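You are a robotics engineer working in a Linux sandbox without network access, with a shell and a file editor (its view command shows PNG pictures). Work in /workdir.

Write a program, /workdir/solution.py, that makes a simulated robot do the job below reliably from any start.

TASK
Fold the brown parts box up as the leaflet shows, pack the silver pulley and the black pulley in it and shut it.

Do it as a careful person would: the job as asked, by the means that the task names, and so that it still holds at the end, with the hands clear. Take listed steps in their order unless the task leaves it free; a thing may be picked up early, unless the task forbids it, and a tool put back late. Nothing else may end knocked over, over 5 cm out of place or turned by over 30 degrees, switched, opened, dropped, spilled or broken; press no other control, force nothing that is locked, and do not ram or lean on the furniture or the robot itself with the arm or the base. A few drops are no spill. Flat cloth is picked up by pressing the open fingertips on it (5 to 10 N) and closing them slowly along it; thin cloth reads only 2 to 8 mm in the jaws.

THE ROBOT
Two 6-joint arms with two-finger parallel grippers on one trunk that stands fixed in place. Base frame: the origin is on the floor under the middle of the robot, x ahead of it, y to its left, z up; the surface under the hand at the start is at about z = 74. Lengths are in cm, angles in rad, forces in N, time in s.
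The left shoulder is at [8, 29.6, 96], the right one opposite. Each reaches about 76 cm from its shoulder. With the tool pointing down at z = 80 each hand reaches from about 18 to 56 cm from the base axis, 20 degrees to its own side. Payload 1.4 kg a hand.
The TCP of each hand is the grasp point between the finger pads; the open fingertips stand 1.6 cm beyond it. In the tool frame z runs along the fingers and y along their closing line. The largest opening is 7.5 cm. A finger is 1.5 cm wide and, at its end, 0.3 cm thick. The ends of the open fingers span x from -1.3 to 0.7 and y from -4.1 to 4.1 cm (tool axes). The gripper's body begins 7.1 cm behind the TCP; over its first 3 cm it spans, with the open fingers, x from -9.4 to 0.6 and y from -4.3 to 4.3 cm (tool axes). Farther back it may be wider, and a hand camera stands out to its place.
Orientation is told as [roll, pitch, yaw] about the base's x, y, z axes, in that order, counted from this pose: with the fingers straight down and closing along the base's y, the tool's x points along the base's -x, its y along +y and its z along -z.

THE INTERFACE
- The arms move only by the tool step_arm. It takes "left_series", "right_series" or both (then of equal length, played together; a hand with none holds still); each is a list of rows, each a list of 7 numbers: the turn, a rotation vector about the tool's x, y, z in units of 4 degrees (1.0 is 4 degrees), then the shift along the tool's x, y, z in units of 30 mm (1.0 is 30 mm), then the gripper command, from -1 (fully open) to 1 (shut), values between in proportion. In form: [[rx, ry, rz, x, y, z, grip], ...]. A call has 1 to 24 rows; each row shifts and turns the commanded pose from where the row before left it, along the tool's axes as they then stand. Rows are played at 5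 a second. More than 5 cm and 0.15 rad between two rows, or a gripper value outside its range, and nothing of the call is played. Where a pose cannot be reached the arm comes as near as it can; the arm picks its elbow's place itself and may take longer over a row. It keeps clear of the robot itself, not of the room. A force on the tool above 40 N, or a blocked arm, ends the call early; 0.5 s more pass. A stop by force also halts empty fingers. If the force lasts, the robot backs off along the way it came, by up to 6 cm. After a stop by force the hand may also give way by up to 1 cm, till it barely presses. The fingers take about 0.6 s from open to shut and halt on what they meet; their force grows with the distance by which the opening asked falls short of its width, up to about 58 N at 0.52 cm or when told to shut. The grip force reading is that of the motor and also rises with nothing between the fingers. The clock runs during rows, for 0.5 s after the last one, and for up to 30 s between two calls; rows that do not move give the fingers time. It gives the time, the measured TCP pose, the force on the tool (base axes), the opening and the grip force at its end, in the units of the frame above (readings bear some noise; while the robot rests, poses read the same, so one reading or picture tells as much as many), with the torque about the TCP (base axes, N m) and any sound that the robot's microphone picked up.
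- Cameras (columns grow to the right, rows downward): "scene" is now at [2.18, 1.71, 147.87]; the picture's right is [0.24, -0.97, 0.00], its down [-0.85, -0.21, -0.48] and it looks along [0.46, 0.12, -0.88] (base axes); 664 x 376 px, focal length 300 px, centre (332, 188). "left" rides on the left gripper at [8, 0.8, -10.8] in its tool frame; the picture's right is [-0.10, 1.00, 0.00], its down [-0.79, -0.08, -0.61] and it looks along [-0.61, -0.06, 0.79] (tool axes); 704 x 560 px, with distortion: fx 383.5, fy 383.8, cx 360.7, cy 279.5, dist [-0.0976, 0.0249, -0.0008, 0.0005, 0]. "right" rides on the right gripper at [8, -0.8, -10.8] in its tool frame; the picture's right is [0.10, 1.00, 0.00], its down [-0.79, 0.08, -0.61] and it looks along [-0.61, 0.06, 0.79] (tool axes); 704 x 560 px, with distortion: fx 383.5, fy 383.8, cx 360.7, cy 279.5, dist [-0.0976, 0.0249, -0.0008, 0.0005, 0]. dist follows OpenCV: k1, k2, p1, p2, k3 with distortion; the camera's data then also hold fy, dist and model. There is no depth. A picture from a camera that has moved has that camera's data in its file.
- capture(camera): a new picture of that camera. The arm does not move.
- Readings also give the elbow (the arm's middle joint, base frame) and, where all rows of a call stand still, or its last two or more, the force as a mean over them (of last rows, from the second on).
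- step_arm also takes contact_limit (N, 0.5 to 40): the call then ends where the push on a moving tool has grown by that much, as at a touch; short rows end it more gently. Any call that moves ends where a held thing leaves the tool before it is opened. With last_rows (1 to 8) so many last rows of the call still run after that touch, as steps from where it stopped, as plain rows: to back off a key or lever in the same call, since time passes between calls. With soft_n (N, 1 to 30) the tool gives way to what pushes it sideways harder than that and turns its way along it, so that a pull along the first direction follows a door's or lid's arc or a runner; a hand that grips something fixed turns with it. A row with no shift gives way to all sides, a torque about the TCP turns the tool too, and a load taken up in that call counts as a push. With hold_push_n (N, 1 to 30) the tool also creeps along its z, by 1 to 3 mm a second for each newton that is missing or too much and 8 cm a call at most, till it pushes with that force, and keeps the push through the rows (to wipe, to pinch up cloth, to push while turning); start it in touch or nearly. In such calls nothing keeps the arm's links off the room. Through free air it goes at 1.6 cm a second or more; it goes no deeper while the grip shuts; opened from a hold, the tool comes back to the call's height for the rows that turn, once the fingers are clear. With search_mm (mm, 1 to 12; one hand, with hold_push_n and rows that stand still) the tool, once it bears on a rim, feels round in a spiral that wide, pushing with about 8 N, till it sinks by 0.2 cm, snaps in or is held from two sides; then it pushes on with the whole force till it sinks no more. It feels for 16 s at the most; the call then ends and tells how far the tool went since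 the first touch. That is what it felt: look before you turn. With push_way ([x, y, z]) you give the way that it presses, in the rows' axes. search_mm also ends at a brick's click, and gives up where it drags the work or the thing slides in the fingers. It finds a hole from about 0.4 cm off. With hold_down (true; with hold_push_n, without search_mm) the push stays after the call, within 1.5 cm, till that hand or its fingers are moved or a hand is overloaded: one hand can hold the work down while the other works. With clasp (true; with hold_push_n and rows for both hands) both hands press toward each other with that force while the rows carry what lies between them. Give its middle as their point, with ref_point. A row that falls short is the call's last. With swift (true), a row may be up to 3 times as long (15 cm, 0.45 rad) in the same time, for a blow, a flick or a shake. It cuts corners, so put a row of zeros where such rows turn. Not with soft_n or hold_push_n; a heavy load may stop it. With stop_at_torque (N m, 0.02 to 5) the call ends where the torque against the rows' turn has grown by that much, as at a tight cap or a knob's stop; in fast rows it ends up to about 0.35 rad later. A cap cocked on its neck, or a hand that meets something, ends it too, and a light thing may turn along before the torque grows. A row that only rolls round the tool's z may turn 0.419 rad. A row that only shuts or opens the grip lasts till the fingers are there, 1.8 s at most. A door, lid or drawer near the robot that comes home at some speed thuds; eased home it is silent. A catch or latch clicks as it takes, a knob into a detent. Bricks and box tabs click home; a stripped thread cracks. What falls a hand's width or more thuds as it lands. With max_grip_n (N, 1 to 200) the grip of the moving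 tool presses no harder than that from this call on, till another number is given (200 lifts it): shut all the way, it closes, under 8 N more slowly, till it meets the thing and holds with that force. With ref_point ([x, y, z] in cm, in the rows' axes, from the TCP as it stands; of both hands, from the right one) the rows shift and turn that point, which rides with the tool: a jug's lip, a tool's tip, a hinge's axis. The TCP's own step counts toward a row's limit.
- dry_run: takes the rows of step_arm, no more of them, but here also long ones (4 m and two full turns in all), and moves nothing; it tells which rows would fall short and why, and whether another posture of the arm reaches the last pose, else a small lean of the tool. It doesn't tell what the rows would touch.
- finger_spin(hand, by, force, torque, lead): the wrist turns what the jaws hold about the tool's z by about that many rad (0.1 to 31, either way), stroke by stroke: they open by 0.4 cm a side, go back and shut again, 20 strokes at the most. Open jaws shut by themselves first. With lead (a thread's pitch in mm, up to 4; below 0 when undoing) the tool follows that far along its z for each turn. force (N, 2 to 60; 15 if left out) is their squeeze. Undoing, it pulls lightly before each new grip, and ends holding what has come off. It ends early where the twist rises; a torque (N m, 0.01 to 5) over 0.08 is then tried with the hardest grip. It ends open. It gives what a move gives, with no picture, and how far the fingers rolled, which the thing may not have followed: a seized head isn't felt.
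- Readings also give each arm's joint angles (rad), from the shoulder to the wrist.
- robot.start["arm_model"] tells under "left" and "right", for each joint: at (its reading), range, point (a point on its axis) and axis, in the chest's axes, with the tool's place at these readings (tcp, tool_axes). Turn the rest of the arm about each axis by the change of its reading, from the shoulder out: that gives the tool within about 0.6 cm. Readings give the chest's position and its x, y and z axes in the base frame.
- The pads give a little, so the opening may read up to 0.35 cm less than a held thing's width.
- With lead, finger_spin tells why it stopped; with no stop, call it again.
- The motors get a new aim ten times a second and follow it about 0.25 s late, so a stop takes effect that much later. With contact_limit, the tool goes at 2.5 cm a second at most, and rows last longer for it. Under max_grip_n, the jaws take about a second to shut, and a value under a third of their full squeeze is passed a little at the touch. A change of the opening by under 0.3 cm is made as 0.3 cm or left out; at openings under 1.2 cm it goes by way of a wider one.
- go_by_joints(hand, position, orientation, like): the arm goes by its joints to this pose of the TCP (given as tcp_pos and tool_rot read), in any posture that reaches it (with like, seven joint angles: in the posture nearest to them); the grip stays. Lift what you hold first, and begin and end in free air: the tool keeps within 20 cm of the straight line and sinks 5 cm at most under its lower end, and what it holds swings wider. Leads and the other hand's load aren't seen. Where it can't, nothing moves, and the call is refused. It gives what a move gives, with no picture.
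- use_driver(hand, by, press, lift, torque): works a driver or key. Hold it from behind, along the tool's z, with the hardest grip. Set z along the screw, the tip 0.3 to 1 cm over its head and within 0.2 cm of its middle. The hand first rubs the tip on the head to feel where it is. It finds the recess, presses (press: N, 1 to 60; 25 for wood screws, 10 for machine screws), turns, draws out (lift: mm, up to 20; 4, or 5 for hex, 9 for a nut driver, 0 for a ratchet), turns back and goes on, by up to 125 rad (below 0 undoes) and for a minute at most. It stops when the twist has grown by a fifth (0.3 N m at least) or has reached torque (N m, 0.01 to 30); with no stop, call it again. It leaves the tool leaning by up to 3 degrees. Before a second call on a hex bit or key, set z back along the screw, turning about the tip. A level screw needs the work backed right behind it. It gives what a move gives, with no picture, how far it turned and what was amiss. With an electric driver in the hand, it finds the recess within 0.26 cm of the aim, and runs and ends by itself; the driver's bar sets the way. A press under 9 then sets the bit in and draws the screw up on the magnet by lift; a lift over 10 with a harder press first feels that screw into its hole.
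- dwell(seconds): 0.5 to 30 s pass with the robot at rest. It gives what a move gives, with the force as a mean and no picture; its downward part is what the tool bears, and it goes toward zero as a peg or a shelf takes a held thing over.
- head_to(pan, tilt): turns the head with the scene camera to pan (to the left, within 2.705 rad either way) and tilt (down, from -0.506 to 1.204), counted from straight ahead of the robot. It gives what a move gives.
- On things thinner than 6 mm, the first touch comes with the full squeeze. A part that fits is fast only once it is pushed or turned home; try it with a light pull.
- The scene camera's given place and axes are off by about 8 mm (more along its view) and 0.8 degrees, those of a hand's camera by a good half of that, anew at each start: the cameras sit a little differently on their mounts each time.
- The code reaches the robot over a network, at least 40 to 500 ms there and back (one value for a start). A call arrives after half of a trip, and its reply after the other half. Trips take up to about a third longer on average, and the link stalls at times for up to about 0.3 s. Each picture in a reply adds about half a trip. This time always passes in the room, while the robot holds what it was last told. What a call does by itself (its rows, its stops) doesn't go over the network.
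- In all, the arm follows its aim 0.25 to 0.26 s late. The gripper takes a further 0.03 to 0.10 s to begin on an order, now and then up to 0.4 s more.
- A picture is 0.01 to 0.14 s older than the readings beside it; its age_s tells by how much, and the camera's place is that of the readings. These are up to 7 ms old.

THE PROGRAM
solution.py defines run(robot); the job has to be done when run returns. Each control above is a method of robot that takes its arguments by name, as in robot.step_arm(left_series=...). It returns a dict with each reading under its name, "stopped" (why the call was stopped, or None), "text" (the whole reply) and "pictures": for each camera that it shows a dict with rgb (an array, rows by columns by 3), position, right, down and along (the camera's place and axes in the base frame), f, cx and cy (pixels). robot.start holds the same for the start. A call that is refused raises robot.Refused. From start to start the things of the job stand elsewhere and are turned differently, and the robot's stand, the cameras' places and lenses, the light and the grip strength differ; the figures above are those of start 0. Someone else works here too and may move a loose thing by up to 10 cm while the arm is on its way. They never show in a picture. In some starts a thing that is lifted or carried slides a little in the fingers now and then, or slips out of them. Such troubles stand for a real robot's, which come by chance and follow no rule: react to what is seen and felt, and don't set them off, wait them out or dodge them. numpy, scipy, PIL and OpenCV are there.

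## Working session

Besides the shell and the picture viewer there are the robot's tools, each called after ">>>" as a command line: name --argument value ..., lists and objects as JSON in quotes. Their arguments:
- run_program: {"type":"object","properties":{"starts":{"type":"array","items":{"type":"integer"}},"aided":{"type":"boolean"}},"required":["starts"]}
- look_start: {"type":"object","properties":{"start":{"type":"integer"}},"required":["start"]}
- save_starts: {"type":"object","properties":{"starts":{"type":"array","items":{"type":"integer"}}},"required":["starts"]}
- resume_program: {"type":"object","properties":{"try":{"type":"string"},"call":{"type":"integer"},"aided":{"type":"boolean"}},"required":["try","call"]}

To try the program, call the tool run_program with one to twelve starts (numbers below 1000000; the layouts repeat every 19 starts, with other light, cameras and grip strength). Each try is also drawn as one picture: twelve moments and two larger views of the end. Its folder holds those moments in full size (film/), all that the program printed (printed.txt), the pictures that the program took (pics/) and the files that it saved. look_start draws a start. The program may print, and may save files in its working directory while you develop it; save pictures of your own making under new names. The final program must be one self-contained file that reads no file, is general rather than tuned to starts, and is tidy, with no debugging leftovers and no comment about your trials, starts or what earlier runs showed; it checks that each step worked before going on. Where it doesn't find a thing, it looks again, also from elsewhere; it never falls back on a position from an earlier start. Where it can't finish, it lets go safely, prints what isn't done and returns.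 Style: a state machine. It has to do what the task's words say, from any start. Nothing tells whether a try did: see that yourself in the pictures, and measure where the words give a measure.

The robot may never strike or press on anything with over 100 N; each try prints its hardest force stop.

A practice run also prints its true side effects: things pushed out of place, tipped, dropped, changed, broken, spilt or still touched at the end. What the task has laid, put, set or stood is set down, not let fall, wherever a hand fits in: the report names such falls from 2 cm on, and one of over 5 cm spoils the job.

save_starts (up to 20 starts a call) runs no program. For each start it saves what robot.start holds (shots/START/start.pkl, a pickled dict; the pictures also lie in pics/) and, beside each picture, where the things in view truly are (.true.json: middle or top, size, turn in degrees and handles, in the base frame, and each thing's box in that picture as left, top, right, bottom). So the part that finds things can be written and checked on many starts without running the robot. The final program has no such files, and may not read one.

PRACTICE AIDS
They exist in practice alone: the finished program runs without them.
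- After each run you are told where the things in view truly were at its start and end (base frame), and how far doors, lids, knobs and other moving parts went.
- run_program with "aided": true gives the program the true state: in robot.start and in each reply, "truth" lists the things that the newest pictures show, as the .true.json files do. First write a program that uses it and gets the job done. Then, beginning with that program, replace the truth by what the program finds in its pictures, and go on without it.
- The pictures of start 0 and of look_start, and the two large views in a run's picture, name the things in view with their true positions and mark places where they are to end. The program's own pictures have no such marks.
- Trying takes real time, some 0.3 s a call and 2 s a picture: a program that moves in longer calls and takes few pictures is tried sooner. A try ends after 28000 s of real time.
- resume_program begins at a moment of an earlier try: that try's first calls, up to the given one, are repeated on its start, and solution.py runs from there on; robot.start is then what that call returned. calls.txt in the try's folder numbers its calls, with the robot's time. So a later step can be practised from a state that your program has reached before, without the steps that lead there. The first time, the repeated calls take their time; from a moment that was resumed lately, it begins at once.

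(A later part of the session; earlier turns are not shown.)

```bash
cd /workdir; cat s/a_kin.py s/b_box.py
```

```text
import math
from collections import namedtuple
from itertools import product

import cv2
import numpy as np
from scipy.optimize import least_squares
from scipy.spatial.transform import Rotation

# ---------------------------------------------------------------- geometry helpers

X, Y, Z = np.eye(3)
NONE = np.zeros(3)
DOWN = np.diag([-1., 1., -1.])      # tool axes with the fingers straight down
TABLE = 74.0


def vec(*v): return np.array(v, float)
def unit(v): return np.asarray(v, float) / np.linalg.norm(v)
def sind(a): return math.sin(math.radians(a))
def cosd(a): return math.cos(math.radians(a))
def turn(v): return Rotation.from_rotvec(v).as_matrix()
def rotvec(R): return Rotation.from_matrix(R).as_rotvec()
def about(axis, degrees): return turn(np.asarray(axis, float) * math.radians(degrees))
def rot_x(a): return np.array([[1, 0, 0], [0, math.cos(a), -math.sin(a)], [0, math.sin(a), math.cos(a)]])
def rot_y(a): return np.array([[math.cos(a), 0, math.sin(a)], [0, 1, 0], [-math.sin(a), 0, math.cos(a)]])
def rot_z(a): return np.array([[math.cos(a), -math.sin(a), 0], [math.sin(a), math.cos(a), 0], [0, 0, 1]])


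def tool(yaw, pitch=0.0, roll=0.0):
    """Tool axes for angles in degrees, counted from the fingers pointing down."""
    return rot_z(math.radians(yaw)) @ rot_y(math.radians(pitch)) @ rot_x(math.radians(roll)) @ DOWN


class Frame(namedtuple('Frame', 'R p')):
    """Axes and origin of a thing in the base frame."""

    @classmethod
    def on_table(cls, x, y, yaw): return cls(rot_z(math.radians(yaw)), vec(x, y, TABLE))

    @property
    def yaw(self): return math.degrees(math.atan2(self.R[1, 0], self.R[0, 0]))
    def flat(self): return Frame.on_table(*self.p[:2], self.yaw)
    def out(self, points): return np.asarray(points) @ self.R.T + self.p
    def into(self, points): return (np.asarray(points) - self.p) @ self.R


BASE = Frame(np.eye(3), NONE)

# ---------------------------------------------------------------- arm kinematics

SIGN = {'left': 1, 'right': -1}
OTHER = {'left': 'right', 'right': 'left'}
LOWEST = vec(-2.583, -1.536, 0.035, -1.536, 0.035, -2.059)
HIGHEST = vec(3.019, 2.059, 3.054, 1.536, 3.107, 2.059)
STIFFNESS = vec(80, 80, 80, 10, 10, 10)         # N m per rad
UPPER_ARM, FOREARM, ELBOW_BEND, WRIST = 26.4, math.hypot(24.5, 6), math.atan2(6, 24.5), 7.4
FLANGE_TO_TCP = vec(-4.4, 0, -16.63)
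TIP = vec(-0.27, 0, 1.82)                       # end of the fingers in the tool frame
APEX = vec(0.52, 0, 1.5)                        # the corner of a fingertip that the hand camera sees
# Spheres (x, y, z, radius; tool frame) round a hand, and the radii along the forearm and wrist.
HAND = np.array([[-.4, 1, -.39, 1.19], [-4.47, 1.73, -5.44, 1.03], [-2.13, 4.88, -6.69, 1.34], [-6.83, 4.81, -9.3, .3],
                 [-6.24, 1.21, -17.13, 5.43], [10.12, 1.46, -10.9, .5], [2.35, .47, -12.92, 1.4]])
HAND = np.r_[HAND, HAND * [1, -1, 1, 1]]
RADII = np.r_[HAND[:, 3], 3.5, 3.5, 4.09, 3.37, 3.43]


def shoulder(hand): return vec(6, 30 * SIGN[hand], 96)


def forward(hand, q):
    """TCP, tool axes and the Jacobian of the fingertips for six joint angles."""
    s = SIGN[hand]
    A = rot_z(-s * q[0])
    across, points = A[:, 1], [shoulder(hand), shoulder(hand) + 2 * A[:, 0]]
    for angle, link in ((q[1], (0, 0, UPPER_ARM)), (q[2] - math.pi / 2, (24.5, 0, 6)), (q[3] - math.pi / 2, (0, 0, -WRIST))):
        A = A @ rot_y(angle)
        points.append(points[-1] + A @ link)
    B = A @ rot_x(s * (q[4] - math.pi / 2)) @ rot_z(s * q[5])
    tcp, R = points[4] + B @ FLANGE_TO_TCP, B @ DOWN
    axes = np.array([-s * Z, across, across, across, s * A[:, 0], s * B[:, 2]])
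    return tcp, R, np.c_[np.cross(axes, tcp + R @ TIP - np.array(points + points[4:])), axes].T


def inverse(hand, tcp, R):
    """Joint angles, their margin to the limits and the arm's spheres, for one pose or an array of poses."""
    s, A = SIGN[hand], R @ DOWN
    flange = tcp - A @ FLANGE_TO_TCP
    W = flange - shoulder(hand)
    azimuth = np.arctan2(W[..., 1], W[..., 0])
    c, n = np.cos(azimuth), np.sin(azimuth)
    ahead = c[..., None] * A[..., 0, :] + n[..., None] * A[..., 1, :]
    aside = c[..., None] * A[..., 1, :] - n[..., None] * A[..., 0, :]
    tilt = np.arctan2(ahead[..., 2], A[..., 2, 2])
    r, z = np.hypot(W[..., 0], W[..., 1]) - 2 + WRIST * np.sin(tilt), W[..., 2] + WRIST * np.cos(tilt)
    span = np.hypot(r, z)
    bend = np.arccos(np.clip((span ** 2 - UPPER_ARM ** 2 - FOREARM ** 2) / (2 * UPPER_ARM * FOREARM), -1, 1))
    lift = np.arctan2(r, z) - np.arctan2(FOREARM * np.sin(bend), UPPER_ARM + FOREARM * np.cos(bend))
    q = np.stack([-s * azimuth, lift, bend + ELBOW_BEND, tilt - lift - bend - ELBOW_BEND + math.pi,
                  math.pi / 2 - s * np.arcsin(np.clip(aside[..., 2], -1, 1)), s * np.arctan2(aside[..., 0], aside[..., 1])], -1)
    margin = np.minimum(np.minimum(q - LOWEST, HIGHEST - q).min(-1), (UPPER_ARM + FOREARM - span) / 10)

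    def point(r, z): return shoulder(hand) + np.stack([(r + 2) * c, (r + 2) * n, z], -1)
    elbow, wrist = point(UPPER_ARM * np.sin(lift), UPPER_ARM * np.cos(lift)), point(r, z)
    links = np.stack([(elbow + wrist) / 2, (elbow + 3 * wrist) / 4, wrist, (wrist + flange) / 2, flange], -2)
    return q, margin, np.concatenate([tcp[..., None, :] + np.einsum('...ij,kj->...ki', R, HAND[:, :3]), links], -2)


def gap_to_body(spheres):
    """Clearance to the plate that carries both arms."""
    dx, dz = spheres[..., 0] - 17.6, np.abs(spheres[..., 2] - 83.5) - 2.8
    return (np.hypot(np.maximum(dx, 0), np.maximum(dz, 0)) + np.minimum(np.maximum(dx, dz), 0) - RADII).min(-1)


def gap_between(a, b):
    """Least clearance between two arms, each in any number of postures."""
    a, b = a.reshape(-1, 1, len(RADII), 1, 3), b.reshape(1, -1, 1, len(RADII), 3)
    return float((np.linalg.norm(a - b, axis=-1) - RADII[:, None] - RADII).min())


def tip_drop(R, width):
    """How far the lowest corner of the fingertips lies under their middle."""
    return 0.7 * abs(R[2, 0]) + (width / 2 + 0.15) * abs(R[2, 1])

# ---------------------------------------------------------------- the box

CARD = 0.3
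def _mirror(poly): return [(-x, y) for x, y in poly][::-1]
def _sym(half): return half + _mirror(half)
_side = [(9.15, -7.82), (13.07, -7.82), (13.07, 7.82), (9.15, 7.82)]
_fear = [(9.45, -12.87), (11.88, -12.87), (12.87, -10.85), (12.87, -7.82), (9.45, -7.82)]
_bear = [(9.45, 7.82), (12.87, 7.82), (12.87, 10.5), (11.88, 12.48), (9.45, 12.48)]
_wing = [(8.68, 12.65), (9.3, 12.8), (9.92, 13.24), (10.62, 13.99), (11.24, 14.98), (11.82, 16.1), (11.82, 25.57), (8.68, 26.8)]
# name: parent, point on the crease, crease axis, outline (anticlockwise, on the flat blank)
PANELS = {
    'floor': (None, None, None, _sym([(9.15, -8.16), (9.15, 8.16)])),
    'left side': ('floor', (-9.15, 0), (0, 1), _mirror(_side)),
    'right side': ('floor', (9.15, 0), (0, -1), _side),
    'left front ear': ('left side', (0, -7.82), (-1, 0), _mirror(_fear)),
    'right front ear': ('right side', (0, -7.82), (-1, 0), _fear),
    'left back ear': ('left side', (0, 7.82), (1, 0), _mirror(_bear)),
    'right back ear': ('right side', (0, 7.82), (1, 0), _bear),
    'front wall': ('floor', (0, -8.16), (-1, 0), _sym([(9.3, -12.07), (9.3, -9.2), (9.15, -8.16)])),
    'wall top': ('front wall', (0, -12.07), (-1, 0), _sym([(8.9, -12.73), (8.9, -12.07)])),
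    'inner wall': ('wall top', (0, -12.73), (-1, 0), _sym([(3.25, -16.47), (3.4, -16.77), (6.7, -16.77), (6.85, -16.47), (8.6, -16.47), (8.89, -12.73)])),
    'back wall': ('floor', (0, 8.16), (1, 0), _sym([(9.15, 8.16), (9.15, 12.05)])),
    'lid': ('back wall', (0, 12.05), (1, 0), _sym([(8.68, 12.05), (8.68, 27.34)])),
    'left wing': ('lid', (-8.68, 0), (0, 1), _mirror(_wing)),
    'right wing': ('lid', (8.68, 0), (0, -1), _wing),
    'flap': ('lid', (0, 27.34), (1, 0), _sym([(8.28, 27.34), (7.07, 30.5)])),
}
SLOT = [(3.22, -7.3), (6.87, -7.3), (6.87, -7.73), (3.22, -7.73)]
NAMES = list(PANELS)

PARENT = [NAMES.index(PANELS[name][0]) if name != 'floor' else 0 for name in NAMES]
HINGE = np.array([(0, 0, 0)] + [(*PANELS[name][1], 0) for name in NAMES[1:]], float)
AXIS = np.array([(0, 0, 0)] + [(*PANELS[name][2], 0) for name in NAMES[1:]], float)
CARRIES = np.eye(len(NAMES), dtype=bool)        # [i, j]: crease i moves panel j
for _i in range(1, len(NAMES)):
    CARRIES[:, _i] |= CARRIES[:, PARENT[_i]]


def half_planes(outline):
    hull = cv2.convexHull(np.array(outline, 'f4'))[:, 0].astype(float)
    normals = [unit([b[1] - a[1], a[0] - b[0]]) for a, b in zip(hull, np.roll(hull, -1, 0))]
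    return np.resize([[*n, -n @ a] for n, a in zip(normals, hull)], (8, 3))


BOUNDS = np.array([half_planes(PANELS[name][3]) for name in NAMES])


def outline_points(gap=0.4):
    """Points round each panel: place, way out, panel, and their crease (0 on a cut edge, -1 at a slot)."""
    rows = []
    for i, outline in [(i, PANELS[name][3]) for i, name in enumerate(NAMES)] + [(0, SLOT), (0, _mirror(SLOT))]:
        for a, b in zip(np.array(outline), np.roll(outline, -1, 0)):
            n, count = unit([b[1] - a[1], a[0] - b[0]]), int(np.linalg.norm(b - a) / gap)
            for p in a + np.outer((np.arange(count) + 0.5) / max(count, 1), b - a):
                beside = [j for j in np.nonzero((BOUNDS @ [*(p + 0.03 * n), 1]).max(1) < 0)[0] if j != i]
                rows.append([*p, 0, *n, 0, i, -1 if len(outline) == 4 and abs(p[1] + 7.5) < 0.3 and i == 0 and abs(p[0]) < 7 else max(i, beside[0]) if beside else 0])
    rows = np.array(rows)
    return rows[:, :3], rows[:, 3:6], rows[:, 6].astype(int), rows[:, 7].astype(int)


RIM, RIM_OUT, RIM_PANEL, RIM_CREASE = outline_points()


class Shape:
    """The box in its own frame, with its creases at given angles."""

    def __init__(self, angles):
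        self.angles = np.array([0] + [angles[name] for name in NAMES[1:]], float)
        self.R, self.p = Rotation.from_rotvec(AXIS * np.radians(self.angles)[:, None]).as_matrix(), np.zeros((len(NAMES), 3))
        self.p[0] = Z * CARD / 2
        for i, parent in list(enumerate(PARENT))[1:]:
            self.p[i] = self.p[parent] + self.R[parent] @ (HINGE[i] - self.R[i] @ HINGE[i])
            self.R[i] = self.R[parent] @ self.R[i]

    def frame(self, name): return Frame(self.R[NAMES.index(name)], self.p[NAMES.index(name)])

    def hits(self, eye, rays):
        """How far along each ray the plane of each panel is met within its outline."""
        start, way = np.einsum('ikj,ik->ij', self.R, eye - self.p)[:, None], rays @ self.R
        far = -start[..., 2] / (way[..., 2] + 1e-12)
        met = (start + far[..., None] * way) * [1, 1, 0] + Z
        return np.where((far > 0) & ((met @ BOUNDS.transpose(0, 2, 1)).max(-1) < 0), far, np.inf)
```

```bash
cd /workdir; cat s/c_rig.py s/d_eye.py
```

```text
# ---------------------------------------------------------------- moving the arms

OPEN = 7.5
MOST_GIVE = 0.18        # a joint is never asked to stand farther than this beyond its place, in rad
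Way = namedtuple('Way', 'tip R width push rows', defaults=(None, NONE, 1))     # push: force of the fingertips, in N


class Setback(Exception):
    """A step did not go as planned."""


class Arm:
    """One arm: what it was told, what it reads and how its readings differ from the truth."""

    def __init__(self, hand, reply):
        self.hand = hand
        along, right = unit([-8, -0.8 * SIGN[hand], 10.43]), unit([-0.1 * SIGN[hand], 1, 0])
        self.mount = Frame(np.stack([right, np.cross(along, right), along], 1), vec(8, 0.8 * SIGN[hand], -10.8))
        self.eye, self.apex = self.mount, None
        self.offset, self.shift = np.zeros(6), np.zeros(3)
        self.read(reply)
        self.width = self.opening
        self.stand_still()
        self.in_step = False

    def read(self, reply):
        R = Rotation.from_euler('xyz', reply[self.hand + '_tool_rot']).as_matrix() @ DOWN
        self.reading = vec(*reply[self.hand + '_tcp_pos']), R
        self.q = inverse(self.hand, *self.reading)[0]
        self.opening, self.squeeze = reply[self.hand + '_width'], reply[self.hand + '_gripper_force']

    def stand_still(self):
        self.aim, self.goal, self.push = self.reading, self.actual(), NONE

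    def actual(self, q=None):
        """Fingertips and tool axes at these joint readings."""
        tcp, R, _ = forward(self.hand, (self.q if q is None else q) + self.offset)
        return tcp + R @ TIP + self.shift, R

    def posture(self, tip, R):
        """Joint readings, margin and spheres of the arm with its fingertips there."""
        q, margin, spheres = inverse(self.hand, tip - self.shift - R @ TIP, R)
        q = q - self.offset
        return q, np.minimum(margin, np.minimum(q - LOWEST, HIGHEST - q).min(-1)), spheres

    def command(self, tip, R, push):
        """The pose to ask for, so that the soft joints exert the push."""
        q = self.posture(tip, R)[0]
        give = forward(self.hand, q)[2][:3].T @ push / 100 / STIFFNESS
        return forward(self.hand, q + give / max(1, np.abs(give).max() / MOST_GIVE))[:2]

    def joints_at(self, picture):
        R = np.array([picture['right'], picture['down'], picture['along']]).T @ self.mount.R.T
        R = Rotation.from_matrix(R).as_matrix()
        return inverse(self.hand, picture['position'] - R @ self.mount.p, R)[0]

    def camera(self, picture):
        tip, R = self.actual(self.joints_at(picture))
        return Frame(R @ self.eye.R, tip + R @ (self.eye.p - TIP))


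class Rig:
    """Both arms, moved by fingertip poses."""

    def __init__(self, robot):
        self.robot = robot
        self.arms = {hand: Arm(hand, robot.start) for hand in SIGN}
        self.leaflet = None

    def call(self, name, **arguments):
        try:
            reply = getattr(self.robot, name)(**arguments)
        except self.robot.Refused as refusal:
            raise Setback(f'{name} was refused: {refusal}')
        for arm in self.arms.values():
            if arm.hand + '_tcp_pos' in reply:
                arm.read(reply)
        return reply

    def wait(self, seconds): self.call('dwell', seconds=seconds)

    def room(self, hand, tip, R):
        """How comfortably an arm takes a pose (below 0: not at all), and its spheres."""
        _, margin, spheres = self.arms[hand].posture(tip, R)
        gap = gap_to_body(spheres)
        if self.leaflet is not None:
            gap = np.minimum(gap, self.leaflet.gap(spheres, RADII).min(-1))
        return np.minimum(margin, gap / 10), spheres

    def move(self, ways, frame=BASE, pace=3.0, **options):
        """Take the fingertips of one or both hands through their ways, given in that frame."""
        tracks = {}
        for hand, path in ways.items():
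            arm, tracks[hand] = self.arms[hand], []
            for way in path:
                (tip0, R0), tip, R, push = arm.goal, frame.out(way.tip), frame.R @ way.R, frame.R @ way.push
                spin, width = rotvec(R0.T @ R), arm.width if way.width is None else way.width
                n = math.ceil(max(np.linalg.norm(tip - tip0) / pace, np.linalg.norm(spin) / (0.04 * pace),
                                  np.linalg.norm(push - arm.push) / 3, way.rows) - 1e-6)
                for t in np.arange(1, n + 1) / n:
                    pose = arm.command(tip0 + t * (tip - tip0), R0 @ turn(t * spin), arm.push + t * (push - arm.push))
                    tracks[hand].append((*pose, arm.width + t * (width - arm.width)))
                arm.goal, arm.push, arm.width = (tip, R), push, width
        self.play(tracks, **options)

    def play(self, tracks, **options):
        """Send lists of commanded poses and openings as rows."""
        count, longest = max(map(len, tracks.values())), 3 if options.get('swift') else 1
        queue = [{hand: track[min(i, len(track) - 1)] for hand, track in tracks.items()} for i in range(count)]
        while queue:
            series, sources = {hand: [] for hand in tracks}, []
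            for i, targets in enumerate(queue):
                while len(sources) < 24 and (not sources or sources[-1] != (i, True)):
                    sources.append((i, all([self.add_row(series[hand], self.arms[hand], *targets[hand], longest) for hand in tracks])))
            reply = self.call('step_arm', **{hand + '_series': rows for hand, rows in series.items()}, **options)
            done = len(sources)
            if reply['stopped'] or 'short by' in reply['text'] or 'out of reach' in reply['text']:
                let_go = 'left the tool' in reply['text']
                for hand in tracks:
                    self.arms[hand].aim = self.arms[hand].reading
                    if not let_go:
                        self.arms[hand].stand_still()
                        self.arms[hand].in_step = False
                if not let_go:
                    raise Setback(f'the move was cut short ({reply["stopped"] or "out of reach"})')
                done = int(reply['text'].split('stopped in row ')[1].split()[0]) if 'stopped in row ' in reply['text'] else done
            queue = queue[sources[done - 1][0] + sources[done - 1][1]:]

    @staticmethod
    def add_row(rows, arm, tcp, R, width, longest):
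        """Append the longest row toward a pose and tell whether it gets there."""
        shift, spin = arm.aim[1].T @ (tcp - arm.aim[0]), rotvec(arm.aim[1].T @ R)
        share = 1 / max(1, np.linalg.norm(shift) / 4.5 / longest, np.linalg.norm(spin) / 0.14 / longest)
        grip = np.clip(1 - 2 * width / OPEN, -1, 1)
        rows.append([float(v) for v in (*spin * share / math.radians(4), *shift * share / 3, grip)])
        arm.aim = arm.aim[0] + arm.aim[1] @ shift * share, arm.aim[1] @ turn(spin * share)
        return share == 1

    def get_in_step(self, hand):
        """Make the commanded pose known again: rise a little and give the pose outright."""
        arm = self.arms[hand]
        tip, R = arm.actual()
        q = arm.q - vec(0, 0.06, 0, 0, 0, 0)
        tcp, R, _ = forward(hand, np.clip(q, LOWEST + 0.08, HIGHEST - 0.08))
        self.call('go_by_joints', hand=hand, position=tcp.tolist(), orientation=Rotation.from_matrix(R @ DOWN).as_euler('xyz').tolist())
        arm.aim, arm.push, arm.in_step = (tcp, R), NONE, True
        arm.goal = arm.actual(inverse(hand, tcp, R)[0])

    def route(self, hand, start, end, height):
        """Joint readings from one posture to another, arched up to that height over the table."""
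        arm = self.arms[hand]
        (tip0, _), (tip1, _) = arm.actual(start), arm.actual(end)
        length = np.linalg.norm(tip1 - tip0) + 10 * np.abs(end - start)[3:].max()
        n, route = max(2, math.ceil(max(length / 2.6, np.abs(end - start).max() / 0.09))), []
        for t in np.arange(1, n + 1) / n:
            q = start + t * (end - start)
            tip = arm.actual(q)[0]
            least = min(max(TABLE + height, min(tip0[2], tip1[2])), tip0[2] + 1.5 * t * length, tip1[2] + 1.5 * (1 - t) * length)
            q[1] -= max(0, least - tip[2]) / np.linalg.norm((tip - shoulder(hand))[:2])
            route.append(q)
        return route

    def resting(self, hand): return vec(-0.45, -0.1, 1.75, 1.25, math.pi / 2, 0)

    def travel(self, hand, tip, R, width=None, frame=BASE, height=10):
        """Go through free air to a pose, by way of the resting posture where the direct way is tight."""
        self.travel_to_posture(hand, self.arms[hand].posture(frame.out(tip), frame.R @ R)[0], width, height)

    def travel_to_posture(self, hand, end, width=None, height=10):
        arm, other = self.arms[hand], self.arms[OTHER[hand]]
        if not arm.in_step:
            self.get_in_step(hand)
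        start, rest = arm.posture(*arm.goal)[0], self.resting(hand)
        beside = inverse(other.hand, *other.aim)[2]

        def ease(route):
            room, spheres = self.room(hand, *map(np.array, zip(*map(arm.actual, route))))
            return min(room.min(), gap_between(spheres, beside) / 10)
        route = self.route(hand, start, end, height)
        if ease(route) < 0.06:
            tucked = [np.r_[q[0], rest[1:4], q[4:]] for q in (start, end)]
            ways = [[start, *via, end] for via in ([tucked[0], tucked[1]], [tucked[0], rest, tucked[1]])]
            route = max([route] + [sum((self.route(hand, a, b, height) for a, b in zip(w, w[1:])), []) for w in ways], key=ease)
        arm.width = arm.width if width is None else width
        arm.goal, arm.push = arm.actual(end), NONE
        self.play({hand: [(*forward(hand, q)[:2], arm.width) for q in route]})

    def park(self, hand, height=10):
        arm = self.arms[hand]
        if np.abs(arm.q - self.resting(hand)).max() > 0.1:
            self.travel_to_posture(hand, self.resting(hand), max(arm.width, 1.5), height)

# ---------------------------------------------------------------- seeing the box

Edges = namedtuple('Edges', 'points pixels across panel sign bare gated')


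def disc(size): return cv2.getStructuringElement(cv2.MORPH_ELLIPSE, (size, size))


class View:
    """A picture with the place of its camera, and the box as that camera has it."""

    def __init__(self, picture, camera, box=None):
        self.camera, self.box, self.rgb = camera, box, picture['rgb']
        self.focal, self.centre = vec(picture['f'], picture.get('fy', picture['f'])), vec(picture['cx'], picture['cy'])
        self.lens, self.close = vec(*picture.get('dist', np.zeros(5))), 'dist' in picture
        self.play = vec(0.012, 0.012, 0.06, 1.5, 1.5, 0.5) if self.close else vec(0.002, 0.002, 0.06, 1.5, 1.5, 0.05)
        self.size = vec(*self.rgb.shape[1::-1])
        soft = cv2.GaussianBlur(self.rgb.astype('f4'), (0, 0), 1.0 if self.close else 0.6) + 2
        self.red, self.warm = np.log(soft[..., 0] / soft[..., 1]), np.log(soft[..., 1] / soft[..., 2])
        brown = (self.red > 0.06) & (self.red + self.warm > 0.3)
        self.level = float(np.percentile(soft[..., 0][brown], 75)) if brown.sum() > 50 else 180.0
        self.card, self.mat = brown & (soft[..., 0] > 0.2 * self.level), (self.red < -0.04) & (self.warm > 0.08)
        foreign = cv2.morphologyEx((~self.card & ~self.mat).astype('u1'), cv2.MORPH_OPEN, disc(9 if self.close else 5))
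        shade = cv2.GaussianBlur(self.rgb.astype('f4'), (0, 0), 0.7) @ np.array([1, -0.4, -0.2], 'f4') / self.level
        self.layers = np.dstack([shade, self.card, self.mat, cv2.dilate(foreign, disc(9 if self.close else 3))]).astype('f4')

    def project(self, points):
        seen = self.camera.into(points)
        u, v = np.moveaxis(np.clip(seen[..., :2] / np.maximum(seen[..., 2:], 1e-3), -1.6, 1.6), -1, 0)
        (k1, k2, p1, p2, _), r2 = self.lens, u * u + v * v
        k = 1 + k1 * r2 + k2 * r2 * r2
        return np.stack([u * k + 2 * p1 * u * v + p2 * (r2 + 2 * u * u), v * k + p1 * (r2 + 2 * v * v) + 2 * p2 * u * v], -1) * self.focal + self.centre

    def rays(self, pixels):
        flat = cv2.undistortPoints(((np.reshape(pixels, (-1, 1, 2)) - self.centre) / self.focal), np.eye(3), self.lens)[:, 0]
        return np.c_[flat, np.ones(len(flat))] @ self.camera.R.T

    def on_level(self, pixels, z):
        rays = self.rays(pixels)
        return self.camera.p + rays * (z - self.camera.p[2]) / np.minimum(rays[:, 2:], -1e-3)

    def shows(self, pixels, margin=6): return ((pixels > margin) & (pixels < self.size - margin)).all(-1)

    @staticmethod
    def sample(image, pixels):
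        pixels = pixels.astype('f4')
        return cv2.remap(image, pixels[..., 0], pixels[..., 1], cv2.INTER_LINEAR, borderMode=cv2.BORDER_REPLICATE)

    def edges(self, shape):
        """The edges of the box that this camera should see, and what each should look like."""
        eye, R = self.box.into(self.camera.p), shape.R[RIM_PANEL]
        side = np.sign(np.einsum('ij,ij->i', eye - shape.p, shape.R[:, :, 2]))[RIM_PANEL]
        bend = np.where(RIM_CREASE > 0, shape.angles[RIM_CREASE], 0)
        back = CARD / 2 * np.tan(np.radians(np.clip(bend * side, 0, 120)) / 2)
        out, up = np.einsum('nij,nj->ni', R, RIM_OUT), R[:, :, 2] * side[:, None]
        near = np.einsum('nij,nj->ni', R, RIM) + shape.p[RIM_PANEL] - out * back[:, None] + up * CARD / 2
        sight = (eye - near) / np.linalg.norm(eye - near, axis=1, keepdims=True)
        facing, cut = np.sum(sight * up, 1), (RIM_CREASE == 0) & (np.sum(sight * out, 1) > 0.15)
        shaded = (side < 0) & (up[:, 2] < 0.5)
        keep = ((RIM_CREASE <= 0) | ((np.abs(bend) > 25) & (facing > 0.15))) & (cut | ~shaded | (facing > (0.2 if self.close else 0.5)))
        far = keep & cut & self.close & ~shaded & (np.sum(sight * out, 1) > 0.5)
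        index = np.r_[np.nonzero(keep)[0], np.nonzero(far)[0]]
        points, beyond = np.r_[near[keep], (near - up * CARD)[far]], np.r_[(near - up * CARD * cut[:, None])[keep], (near - up * CARD)[far]]
        out, up, is_far = out[index], up[index], np.arange(len(index)) >= keep.sum()
        fluted = (cut & (np.abs(RIM_OUT[:, 0]) > 0.7))[index] & ~is_far
        pixels = self.project(self.box.out(points))
        along = self.project(self.box.out(points + 0.05 * np.cross(out, up))) - pixels
        across = along[:, ::-1] * [1, -1] / (np.linalg.norm(along, axis=1, keepdims=True) + 1e-9)
        across *= np.sign(np.sum(across * (self.project(self.box.out(points + 0.05 * (out - up * cut[index, None]))) - pixels), 1))[:, None]
        hits = shape.hits(eye, points - eye)
        hits[RIM_PANEL[index], np.arange(len(index))] = np.inf
        seen = self.shows(pixels) & (hits.min(0) > 1 - 0.1 / np.linalg.norm(points - eye, axis=1)) & (np.linalg.norm(along, axis=1) > 0.05)
        behind = self.rays(self.project(self.box.out(beyond)) + across * (4 if self.close else 1.5)) @ self.box.R
        bare, slot = np.isinf(shape.hits(eye, behind).min(0)), RIM_CREASE[index] < 0
        sign = np.where(is_far, -1, np.where(bare | slot | (cut & ~shaded)[index], 1, 0))
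        seen &= ~(is_far & bare) & (self.close | ~slot)
        points = points - up * CARD / 2 * (fluted & bare)[:, None]
        pixels = self.project(self.box.out(points))
        return Edges(*(a[seen] for a in (points, pixels, across, RIM_PANEL[index], sign, bare, ~slot)))

    def answers(self, edges, reach):
        """Offsets across each edge in pixels, how well the picture shows it at each, and whether it is in the clear."""
        look = 24 if self.close else 8
        steps = np.arange(-2 * reach - look, 2 * reach + look + 1) / 2
        shade, card, mat, hidden = np.moveaxis(self.sample(self.layers, edges.pixels[:, None] + edges.across[:, None] * steps[:, None]), -1, 0)

        def at(layer, shift): return layer[:, look + shift:len(steps) - look + shift]
        def ahead(layer): return np.max([at(layer, shift) for shift in range(4, look + 1, 4)], 0)
        drop, sign = at(shade, -2) - at(shade, 2), edges.sign[:, None]
        fitting = np.where(sign > 0, at(card, -5) * np.where(edges.bare[:, None], ahead(mat), ahead(card)), np.maximum(at(card, 5), at(card, 9 if self.close else 5)))
        clear = at(hidden, 0) < 0.5
        strength = np.where(sign == 0, 0.8 * np.abs(drop), sign * drop) * np.where(edges.gated[:, None], fitting, 1) * clear
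        return steps[look:-look], strength, clear[:, 2 * reach]

    def agreement(self, shape):
        """How well the picture bears out the edges of this shape: for each, from below 0 up to 1, and its panel."""
        edges = self.edges(shape)
        if not len(edges.panel):
            return np.zeros(0), edges.panel
        _, strength, clear = self.answers(edges, 2 if self.close else 1)
        return (np.minimum(strength.max(1) / 0.1, 1.35) - 0.35)[clear], edges.panel[clear]

    def matches(self, shape, reach, ignored):
        """The edges of the shape, each with the pixel where the picture shows it, and a weight."""
        edges = self.edges(shape)
        edges = Edges(*(a[~ignored[edges.panel] & (edges.bare | (reach <= 6))] for a in edges))
        if not len(edges.panel):
            return edges, np.zeros(0), np.zeros(0)
        steps, strength, _ = self.answers(edges, reach)
        best = np.argmax((strength * np.exp(-0.5 * (steps / reach) ** 2))[:, 1:-1], 1) + 1
        a, b, c = (strength[np.arange(len(best)), best + d] for d in (-1, 0, 1))
        offset = steps[best] + 0.25 * np.clip((a - c) / np.minimum(a - 2 * b + c, -1e-6), -2, 2)
        weight = np.clip((b - 0.025) / 0.1, 0, 1) * np.where(edges.bare, 1, 0.5)
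        return edges, np.sum(edges.across * edges.pixels, 1) + offset, weight


def fit_box(views, angles, doubt, reaches, ignored=()):
    """Move the box in each view, and bend its creases, till its edges lie on those in the pictures."""
    n, first = 6 * len(views), vec(0, *(angles[name] for name in NAMES[1:]))
    left_out = CARRIES[[NAMES.index(name) for name in ignored]].any(0)
    firmness = 1 / np.r_[np.ravel([view.play for view in views]), 1, [doubt[name] for name in NAMES[1:]]] ** 2
    state, starts = np.zeros(n + len(NAMES)), [view.box for view in views]
    shape = Shape(angles)
    for reach in reaches:
        found = [view.matches(shape, reach if view.close else math.ceil(reach / 3), left_out) for view in views]
        flat = [np.einsum('nji,nj->ni', shape.R[edges.panel], edges.points - shape.p[edges.panel]) for edges, _, _ in found]
        for _ in range(3):
            normal, slope = np.diag(firmness), firmness * state
            axes, hinges = np.einsum('ijk,ik->ij', shape.R, AXIS), np.einsum('ijk,ik->ij', shape.R, HINGE) + shape.p
            for v, (view, (edges, target, weight)) in enumerate(zip(views, found)):
                points = np.einsum('nij,nj->ni', shape.R[edges.panel], flat[v]) + shape.p[edges.panel]
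                where = [np.sum(edges.across * view.project(view.box.out(points + d)), 1) for d in (NONE, *0.01 * np.eye(3))]
                miss, lean = where[0] - target, (np.array(where[1:]) - where[0]).T / 0.01
                J = np.zeros((len(miss), len(state)))
                J[:, 6 * v:6 * v + 6] = np.c_[np.cross(points, lean), lean]
                J[:, n:] = np.einsum('ni,nji->nj', lean, np.cross(axes, points[:, None] - hinges)) * CARRIES[:, edges.panel].T * math.pi / 180
                scale = max(0.6, (reach if view.close else reach / 3) / 5)
                weight = weight / (1 + (miss / scale) ** 2) / (2 * scale) ** 2
                normal, slope = normal + J.T @ (J * weight[:, None]), slope + J.T @ (weight * miss)
            state = state - np.linalg.solve(normal, slope)
            for view, start, change in zip(views, starts, state[:n].reshape(-1, 6)):
                view.box = Frame(start.R @ turn(change[:3]), start.out(change[3:]))
            angles = dict(zip(NAMES[1:], (first + state[n:])[1:]))
            shape = Shape(angles)
    return angles


def scan_angle(views, angles, names, low, high):
    """The angle, shared by the named creases, that the pictures bear out best."""
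    carried = CARRIES[NAMES.index(names[0])]
    lever = np.abs(np.cross(RIM[carried[RIM_PANEL]] - HINGE[NAMES.index(names[0])], AXIS[NAMES.index(names[0])])).max()
    trials = [{**angles, **dict.fromkeys(names, a / len(names))} for a in np.arange(low, high, 9 / lever)]
    return max(trials, key=lambda trial: sum(view.agreement(Shape(trial))[0].sum() * (1 if view.close else 0.6) for view in views))


def search_box(view, angles, xs, ys, yaws):
    """The place on the table where the box's outline best parts brown from the rest."""
    shape = Shape(angles)
    edges = view.edges(shape)
    pick = np.nonzero(edges.bare)[0][::3]
    width = 12 if view.close else 3
    rays = [view.rays(edges.pixels[pick] + edges.across[pick] * d) @ view.box.R for d in (-width, width)]
    eye = view.box.into(view.camera.p)
    depth = view.camera.into(view.box.out(edges.points[pick]))[:, 2:]
    points = np.concatenate([eye + ray * depth for ray in rays])
    contrast = cv2.GaussianBlur(view.card.astype('f4') - view.mat, (0, 0), 0.7 * width)
    places = np.array([(x, y, TABLE) for x in xs for y in ys])
    scores = []
    for yaw in yaws:
        pixels = view.project(places[:, None] + points @ about(Z, yaw).T)
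        values = view.sample(contrast, pixels) * view.shows(pixels, 0)
        scores.append(values[:, :len(pick)].mean(1) - values[:, len(pick):].mean(1))
    i, j = np.unravel_index(np.argmax(scores), np.shape(scores))
    return Frame.on_table(*places[j, :2], yaws[i]), scores[i][j] / 2
```

```bash
cd /workdir; cat s/e_job.py
```

```text
# ---------------------------------------------------------------- the job

ROLL = 36           # how far a hand leans over a panel that it folds, in degrees
COMFORT = 0.13      # least joint margin of a planned pose, in rad
BRIDGE = 0.66      # width of the wall top


class Pinch:
    """One finger stands on the card `inset` inside a crease; the other takes the panel beyond it by its edge."""

    def __init__(self, fold, hand, along, flip, pitch):
        self.fold, self.hand, self.out = fold, hand, vec(*fold.outward, 0)
        self.axis = np.cross(self.out, Z)
        self.point = vec(*fold.point, CARD) + along * self.axis
        self.R = tool(math.degrees(math.atan2(self.out[1], self.out[0])) - 90 + 180 * flip, pitch)
        self.inset = 3.0

    def way(self, roll, width, press=0.0, rows=1, jaws=None, lift=0.0):
        Q = about(self.axis, roll)
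        tip = self.point - self.inset * self.out + Q @ (self.out * width / 2 + Z * tip_drop(self.R, 0)) + Z * lift
        return Way(tip, Q @ self.R, width if jaws is None else jaws, -Z * press, rows)

    def keys(self): return [self.way(0, 6, lift=7), self.way(-3, 6, lift=-3), self.way(ROLL + 4, 4, lift=-3)]

    def edge(self, angle, short=0.0):
        """How far out from the crease and how high over the card the panel's outer face is, that short of its edge."""
        along, bridge, rise = self.fold.length - short, self.fold.bridge, self.fold.rise - CARD / 2
        return (bridge * cosd(angle / 2) + along * cosd(angle) - rise * sind(angle),
                bridge * sind(angle / 2) + along * sind(angle) + rise * cosd(angle) - CARD / 2)

    def touching(self, angle, height, short=0.0):
        """Roll and opening at which that point of the panel lies that high on the outer finger."""
        out, up = self.edge(angle, short)
        span = math.hypot(self.inset + out, up)
        return math.degrees(math.atan2(up, self.inset + out) - math.asin(min(1, height / span))), math.sqrt(max(span ** 2 - height ** 2, 0))

    def inner_finger(self, tip, R, width):
        """How far inside the crease the inner finger stands."""
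        return max((self.point - tip + side * R[:, 1] * width / 2) @ self.out for side in (-1, 1))


# slack: how far along the crease a pinch may sit; inset: how far inside it the inner finger may stand
Fold = namedtuple('Fold', 'point outward length slack inset bridge rise', defaults=(5.0, 0.0, 0.0))
FOLDS = {'right side': Fold((9.15, 0), (1, 0), 3.92, 4), 'left side': Fold((-9.15, 0), (-1, 0), 3.92, 4),
         'hem': Fold((0, -12.07), (0, -1), 3.74, 1, 3.2, BRIDGE), 'front wall': Fold((0, -8.16), (0, -1), 4.5, 1, rise=0.6),
         'right wing': Fold((8.68, 20.8), (1, 0), 3.14, 2.5), 'left wing': Fold((-8.68, 20.8), (-1, 0), 3.14, 2.5),
         'flap': Fold((0, 27.34), (0, 1), 3.16, 3)}
CREASES = {name: ('wall top', 'inner wall') if name == 'hem' else (name,) for name in FOLDS}
EARS = {'left front ear': (-1, -1), 'right front ear': (1, -1), 'left back ear': (-1, 1), 'right back ear': (1, 1)}


def upright_tools(leans=(0, 14, 27)):
    """Tool axes all round, upright and leaning every way, with the lean of each."""
    return [(about(rot_z(math.radians(way)) @ X, lean) @ tool(yaw), lean) for yaw in range(0, 360, 30)
            for lean in leans for way in range(0, 360 if lean else 1, 45)]


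class Job:
    def __init__(self, robot):
        self.rig = Rig(robot)
        self.arms = self.rig.arms
        self.box, self.angles = None, dict.fromkeys(NAMES[1:], 0.0)
        self.scene = None

    def angle(self, name):
        return self.angles['wall top'] + self.angles['inner wall'] if name == 'hem' else self.angles[name]

    # ---- looking

    def view(self, camera):
        picture = self.rig.call('capture', camera=camera)['pictures'][camera]
        if camera in SIGN:
            return View(picture, self.arms[camera].camera(picture), self.box)
        axes = Rotation.from_matrix(np.array([picture['right'], picture['down'], picture['along']]).T).as_matrix()
        return View(picture, self.scene or Frame(axes, vec(*picture['position'])), self.box)

    def sense(self, hand=None, changed=()):
        """Update the box from the scene camera and a hand's camera; changed: (creases, least angle, greatest angle)."""
        self.box = self.box.flat()
        views = [self.view(camera) for camera in ([hand] if hand else []) + ['scene']]
        unsure = [names[0] for names, _, _ in changed]
        doubt = dict.fromkeys(self.angles, 0.01)
        for view in views[::-1]:
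            fit_box([view], self.angles, doubt, (24, 12, 6, 3), unsure)
        angles = self.angles
        for names, low, high in changed:
            angles = scan_angle(views, angles, names, low, high)
        doubt = {name: 4 if abs(angle) > 2 or name in unsure else 0.5 for name, angle in angles.items()}
        self.angles = fit_box(views, angles, doubt, (6, 3, 2))
        self.box = views[0].box if hand else views[0].box.flat()
        return views

    # ---- planning

    def rate(self, options, frame):
        """options: (hand, ways, penalty). Returns the worth of each and the spheres of its arm."""
        worth, spheres = np.zeros(len(options)), [None] * len(options)
        for hand in SIGN:
            mine = [i for i, option in enumerate(options) if option[0] == hand]
            if mine:
                tips = frame.out([[way.tip for way in options[i][1]] for i in mine])
                room, balls = self.rig.room(hand, tips, frame.R @ np.array([[way.R for way in options[i][1]] for i in mine]))
                for i, r, b in zip(mine, room.min(1), balls):
                    worth[i], spheres[i] = min(r, 0.3) - options[i][2], b
        return worth, spheres

    def pick(self, options, what):
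        worth = self.rate(options, self.box)[0]
        if worth.max() < 0.03:
            raise Setback(f'no hand reaches {what}')
        return int(np.argmax(worth))

    def pick_with_holder(self, options, spots, what):
        """The best option together with a pose in which the other hand holds the box down."""
        worth, spheres = self.rate(options, self.box)
        poses = [(vec(*spot, CARD + tip_drop(R, OPEN)), R, abs(pitch)) for spot in spots for yaw in range(0, 360, 30)
                 for pitch in (-28, -14, 0, 12, 24) for R in [tool(yaw, pitch)]]
        holds = [(hand, [Way(tip + Z * dz, R) for dz in (7, -3)], 0.001 * lean, tip) for hand in SIGN for tip, R, lean in poses]
        hold_worth, hold_spheres = self.rate(holds, self.box)
        best = (0.03, None, None)
        for i in np.argsort(-worth)[:25]:
            for j in [j for j in np.argsort(-hold_worth) if holds[j][0] != options[i][0]][:120]:
                if min(worth[i], hold_worth[j]) > best[0]:
                    score = min(worth[i], hold_worth[j], gap_between(spheres[i], hold_spheres[j]) / 20)
                    best = max(best, (score, i, j), key=lambda b: b[0])
        if best[1] is None:
            raise Setback(f'the hands cannot work together at {what}')
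        hand, ways, _, tip = holds[best[2]]
        self.note('pair', what, best[0])
        return best[1], (hand, tip, ways[0].R)

    # ---- basic moves

    def move(self, hand, ways, **options): self.rig.move({hand: ways}, self.box, **options)

    def approach(self, hand, way, height=10):
        self.box = self.box.flat()
        self.rig.travel(hand, way.tip, way.R, way.width, self.box, height)

    def hold_down(self, hand, tip, R, press):
        self.approach(hand, Way(tip + Z * 7, R, OPEN))
        self.move(hand, [Way(tip + Z, R), Way(tip, R, rows=3), Way(tip, R, push=-Z * press, rows=3)], max_grip_n=200)

    def let_go(self, hand):
        tip, R = self.arms[hand].goal
        self.rig.move({hand: [Way(tip, R, rows=3), Way(tip + Z, R, rows=2), Way(tip + Z * 7, R)]})

    def drag(self, goal):
        """Slide the box over the mat by its floor."""
        press = 11
        for share in (1, 0.7, 0.45, 0.25):
            spin, shift = share * (goal.yaw - self.box.yaw), share * self.box.into(goal.p) * [1, 1, 0]
            options = []
            for hand, spot, yaw, pitch in product(SIGN, ((0, -3), (0, 3), (-3, 0), (3, 0)), range(0, 360, 20), (-25, -12, 0, 15)):
                R = tool(yaw, pitch)
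                tip = vec(*spot, CARD + tip_drop(R, OPEN))
                keys = [Way(t * shift + about(Z, t * spin) @ tip + Z * dz, about(Z, t * spin) @ R)
                        for t, dz in ((0, 0), (0, 7), (0.5, -1), (1.15, -1), (1, 7))]
                options.append((hand, keys, 0.002 * abs(pitch)))
            worth = self.rate(options, self.box)[0]
            if worth.max() > COMFORT:
                break
        hand, keys, _ = options[self.pick(options, 'the floor of the box')]
        (tip, R), (end, R1) = keys[0][:2], (keys[-1].tip - Z * 7, keys[-1].R)
        pull = unit(end - tip + 1e-6) * 0.45 * press * min(1, np.linalg.norm(end - tip) / 2) - Z * press
        self.rig.park(OTHER[hand])
        self.hold_down(hand, tip, R, press)
        self.move(hand, [Way(tip, R, push=pull, rows=2), Way(end, R1, push=pull)], pace=1.0)
        short = (end - self.box.into(self.arms[hand].actual()[0])) * [1, 1, 0]
        self.move(hand, [Way(end + short, R1, push=pull, rows=3), Way(end, R1, push=-Z * press, rows=3)], pace=1.0)
        self.let_go(hand)
        self.sense(hand)

    # ---- folding

    def pinch_at(self, name):
        fold = FOLDS[name]
        pinches = [Pinch(fold, hand, along, flip, pitch) for hand in SIGN for along in (-fold.slack, 0, fold.slack)
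                   for flip in (0, 1) for pitch in (-24, -12, 0, 12, 22)]
        pinch = pinches[self.pick([(p.hand, p.keys(), 0.25 * abs(p.R[2, 0])) for p in pinches], 'the ' + name)]
        self.note('pinch', name, pinch.hand, pinch.point, math.degrees(math.asin(pinch.R[2, 0])))
        self.rig.park(OTHER[pinch.hand])
        return pinch

    def hover(self, hand, way):
        self.approach(hand, way)
        self.sense(hand)

    def leave_pinch(self, pinch, name, roll, width, press, most):
        wide = min(OPEN, max(6.3, width + 1))
        self.move(pinch.hand, [pinch.way(roll, width + 0.3, press, jaws=min(OPEN, width + 1)), pinch.way(roll, wide, press * 0.8, 2),
                               pinch.way(roll / 2, wide, press / 2, 4), pinch.way(0, wide, 0, 4), pinch.way(0, wide, lift=7)],
                  max_grip_n=200)
        self.sense(pinch.hand, [(CREASES[name], -1, most)])

    def bite(self, name):
        """Take a flat panel by its cut edge and roll the hand, far enough for the panel to stay off the mat."""
        pinch, now, press = self.pinch_at(name), max(self.angle(name), 0), 32
        pinch.inset = 0.9
        hand, span = pinch.hand, pinch.inset + pinch.edge(now)[0]
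        wide, dip = span + 0.6, -20 / span
        self.hover(hand, pinch.way(dip, wide, lift=6))
        self.move(hand, [pinch.way(dip, wide, lift=1), pinch.way(dip, wide, 0, 3), pinch.way(dip, wide, press / 3, 2),
                         pinch.way(dip, span, press / 3, 2), pinch.way(dip, span, press, 2)], max_grip_n=200)
        self.move(hand, [pinch.way(dip, span, press, jaws=0), pinch.way(dip, span, press, 4, jaws=0)], max_grip_n=25)
        span = self.arms[hand].opening
        self.move(hand, [pinch.way(roll, span, press, jaws=0) for roll in range(0, 33, 4)])
        if self.arms[hand].opening > pinch.fold.length - 1:
            self.rig.wait(5)
        self.note('held', name, self.arms[hand].opening)
        self.leave_pinch(pinch, name, 32, span, press, 50)

    def lift(self, name):
        """Raise a panel that is just off the mat by rolling the hand with its edge held on the outer finger."""
        pinch, now, press = self.pinch_at(name), self.angle(name), 26
        hand, (out, height) = pinch.hand, pinch.edge(now)
        pinch.inset = min(2.8, 6.8 - out)
        wide, width, roll = min(OPEN, pinch.inset + out + 0.8), pinch.inset + out - 0.5, min(3, 3 * height - 1.5)
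        self.hover(hand, pinch.way(-2.3, wide, lift=7))
        self.move(hand, [pinch.way(-2.3, wide, lift=1), pinch.way(-2.3, wide, 0, 3), pinch.way(roll, wide, press, 5),
                         pinch.way(roll, width, press), pinch.way(roll, width, press)], max_grip_n=200)
        pinch.inset, ways = self.arms[hand].opening - out - 0.1, []
        for angle in np.arange(now + 6, 88, 6):
            if roll < ROLL - 2:
                roll, span = pinch.touching(angle, height)
                width = min(width, span - 0.012 * (angle - now))
                ways.append(pinch.way(roll + width / 2, width, press))
        self.move(hand, ways + ways[-1:])
        self.rig.wait(10)
        self.note('held', name)
        self.leave_pinch(pinch, name, roll, width, press, 75)

    def fold(self, name, angle):
        """Bend a panel that stands well up over to that angle and hold it there, so that the crease sets."""
        pinch, now, press = self.pinch_at(name), self.angle(name), 22
        hand, arm, (out, height) = pinch.hand, self.arms[pinch.hand], pinch.edge(min(now, 90))
        pinch.inset = min(pinch.fold.inset, 6.7 - out)
        wide, steep = min(OPEN, pinch.inset + max(out, 0.3) + 1), min(angle, 118)
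        self.hover(hand, pinch.way(-2.3, wide, lift=7))
        self.move(hand, [pinch.way(-2.3, wide, lift=1), pinch.way(-2.3, wide, 0, 3), pinch.way(3, wide, press, 5)], max_grip_n=200)

        def inner_finger(): return pinch.inner_finger(self.box.into(arm.actual()[0]), self.box.R.T @ arm.actual()[1], arm.opening)
        def short(): return max(0.9, pinch.fold.length + pinch.fold.bridge - CARD - pinch.inset * sind(ROLL))
        bias, ways = inner_finger() - pinch.inset, []
        for t in np.linspace(0.1, 1, 10):
            roll, width = pinch.touching(now + t * (steep - now), (1 - t) * height + t * short())
            ways.append(pinch.way(min(roll, ROLL) + 2, width, press))
        self.move(hand, ways + ways[-1:])
        for stage in np.array_split(np.arange(angle, 122, -7)[::-1], 2):
            if len(stage):
                pinch.inset = min(inner_finger() - bias, pinch.inset)
                self.note('held', 'inset', pinch.inset, arm.opening, arm.squeeze)
                roll, width = pinch.touching(stage[-1], 0, short())
                self.move(hand, [pinch.way(r + 2, w, press, 2) for r, w in (pinch.touching(a, 0, short()) for a in stage)])
        self.rig.wait(18)
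        self.note('held', name, arm.opening, arm.squeeze)
        self.leave_pinch(pinch, name, roll, width, press, 0.75 * angle)

    def crease(self, name, goal, most):
        """Work on a panel till it stays at the goal angle, bending it no farther than `most`."""
        for _ in range(8):
            now = self.angle(name)
            if now >= goal:
                return
            if name != 'front wall' and now < 9:
                self.bite(name)
            elif now < 30:
                self.lift(name)
            else:
                self.fold(name, most)
            self.mark(name)
        raise Setback(f'the {name} does not stay up')

    def ear_way(self, name, angle, R, push=0.0, lift=0.0, rows=1):
        """Shut fingertips against the outer face of an ear that stands at this angle."""
        sx, sy = EARS[name]
        side = self.angles['right side' if sx > 0 else 'left side']
        up, inward = vec(sx * cosd(side), 0, sind(side)), vec(-sx * sind(side), 0, cosd(side))
        along, normal = cosd(angle) * sy * Y + sind(angle) * inward, cosd(angle) * inward - sind(angle) * sy * Y
        depth = 1.3
        rise = depth / max(-up @ R[:, 2], 0.5)
        outline = np.array([[x * (0.7 + 0.8 * d * (x < 0)), y * (0.3 + 0.2 * d), -d] for x in (-1, 1) for y in (-1, 1) for d in (0, rise)])
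        reach = (outline @ R.T @ normal).max() + CARD / 2
        tip = vec(sx * 9.15, sy * 7.82, CARD / 2) + up * (3.72 - depth) + along * 3.0 - normal * reach
        return Way(tip + Z * lift, R, 0.0, normal * push, rows)

    def fold_ear(self, name, angle, seconds=10):
        start = self.angles[name] - 18
        tools = upright_tools()
        options = [(hand, [self.ear_way(name, a, R, lift=dz) for a, dz in ((start, 5), (start, 0), (70, 0), (angle, 0))], 0.003 * lean)
                   for hand in SIGN for R, lean in tools]
        spots = ((0, 20), (0, 14), (0, 4)) if EARS[name][1] < 0 else ((0, -13), (0, -4))
        i, (holder, tip, R) = self.pick_with_holder(options, spots, 'the ' + name)
        hand, Re = options[i][0], options[i][1][0].R
        self.note('ear', hand, holder, tip, Re[:, 2], Re[:, 0])
        self.rig.park(hand)
        self.hold_down(holder, tip, R, 12)
        self.hover(hand, self.ear_way(name, start, Re, lift=5))
        self.move(hand, [self.ear_way(name, start, Re, rows=5)] + [self.ear_way(name, a, Re, 0.9) for a in np.linspace(start + 18, angle, 16)]
                  + [self.ear_way(name, angle, Re, 0.9, rows=2)], max_grip_n=200)
        self.rig.wait(seconds)
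        self.note('held', name)
        self.move(hand, [self.ear_way(name, a, Re) for a in np.linspace(angle, 0.6 * angle - 15, 7)] + [self.ear_way(name, 0.6 * angle - 15, Re, lift=5)])
        self.let_go(holder)
        self.sense(hand, [((name,), -10, 115)])
```

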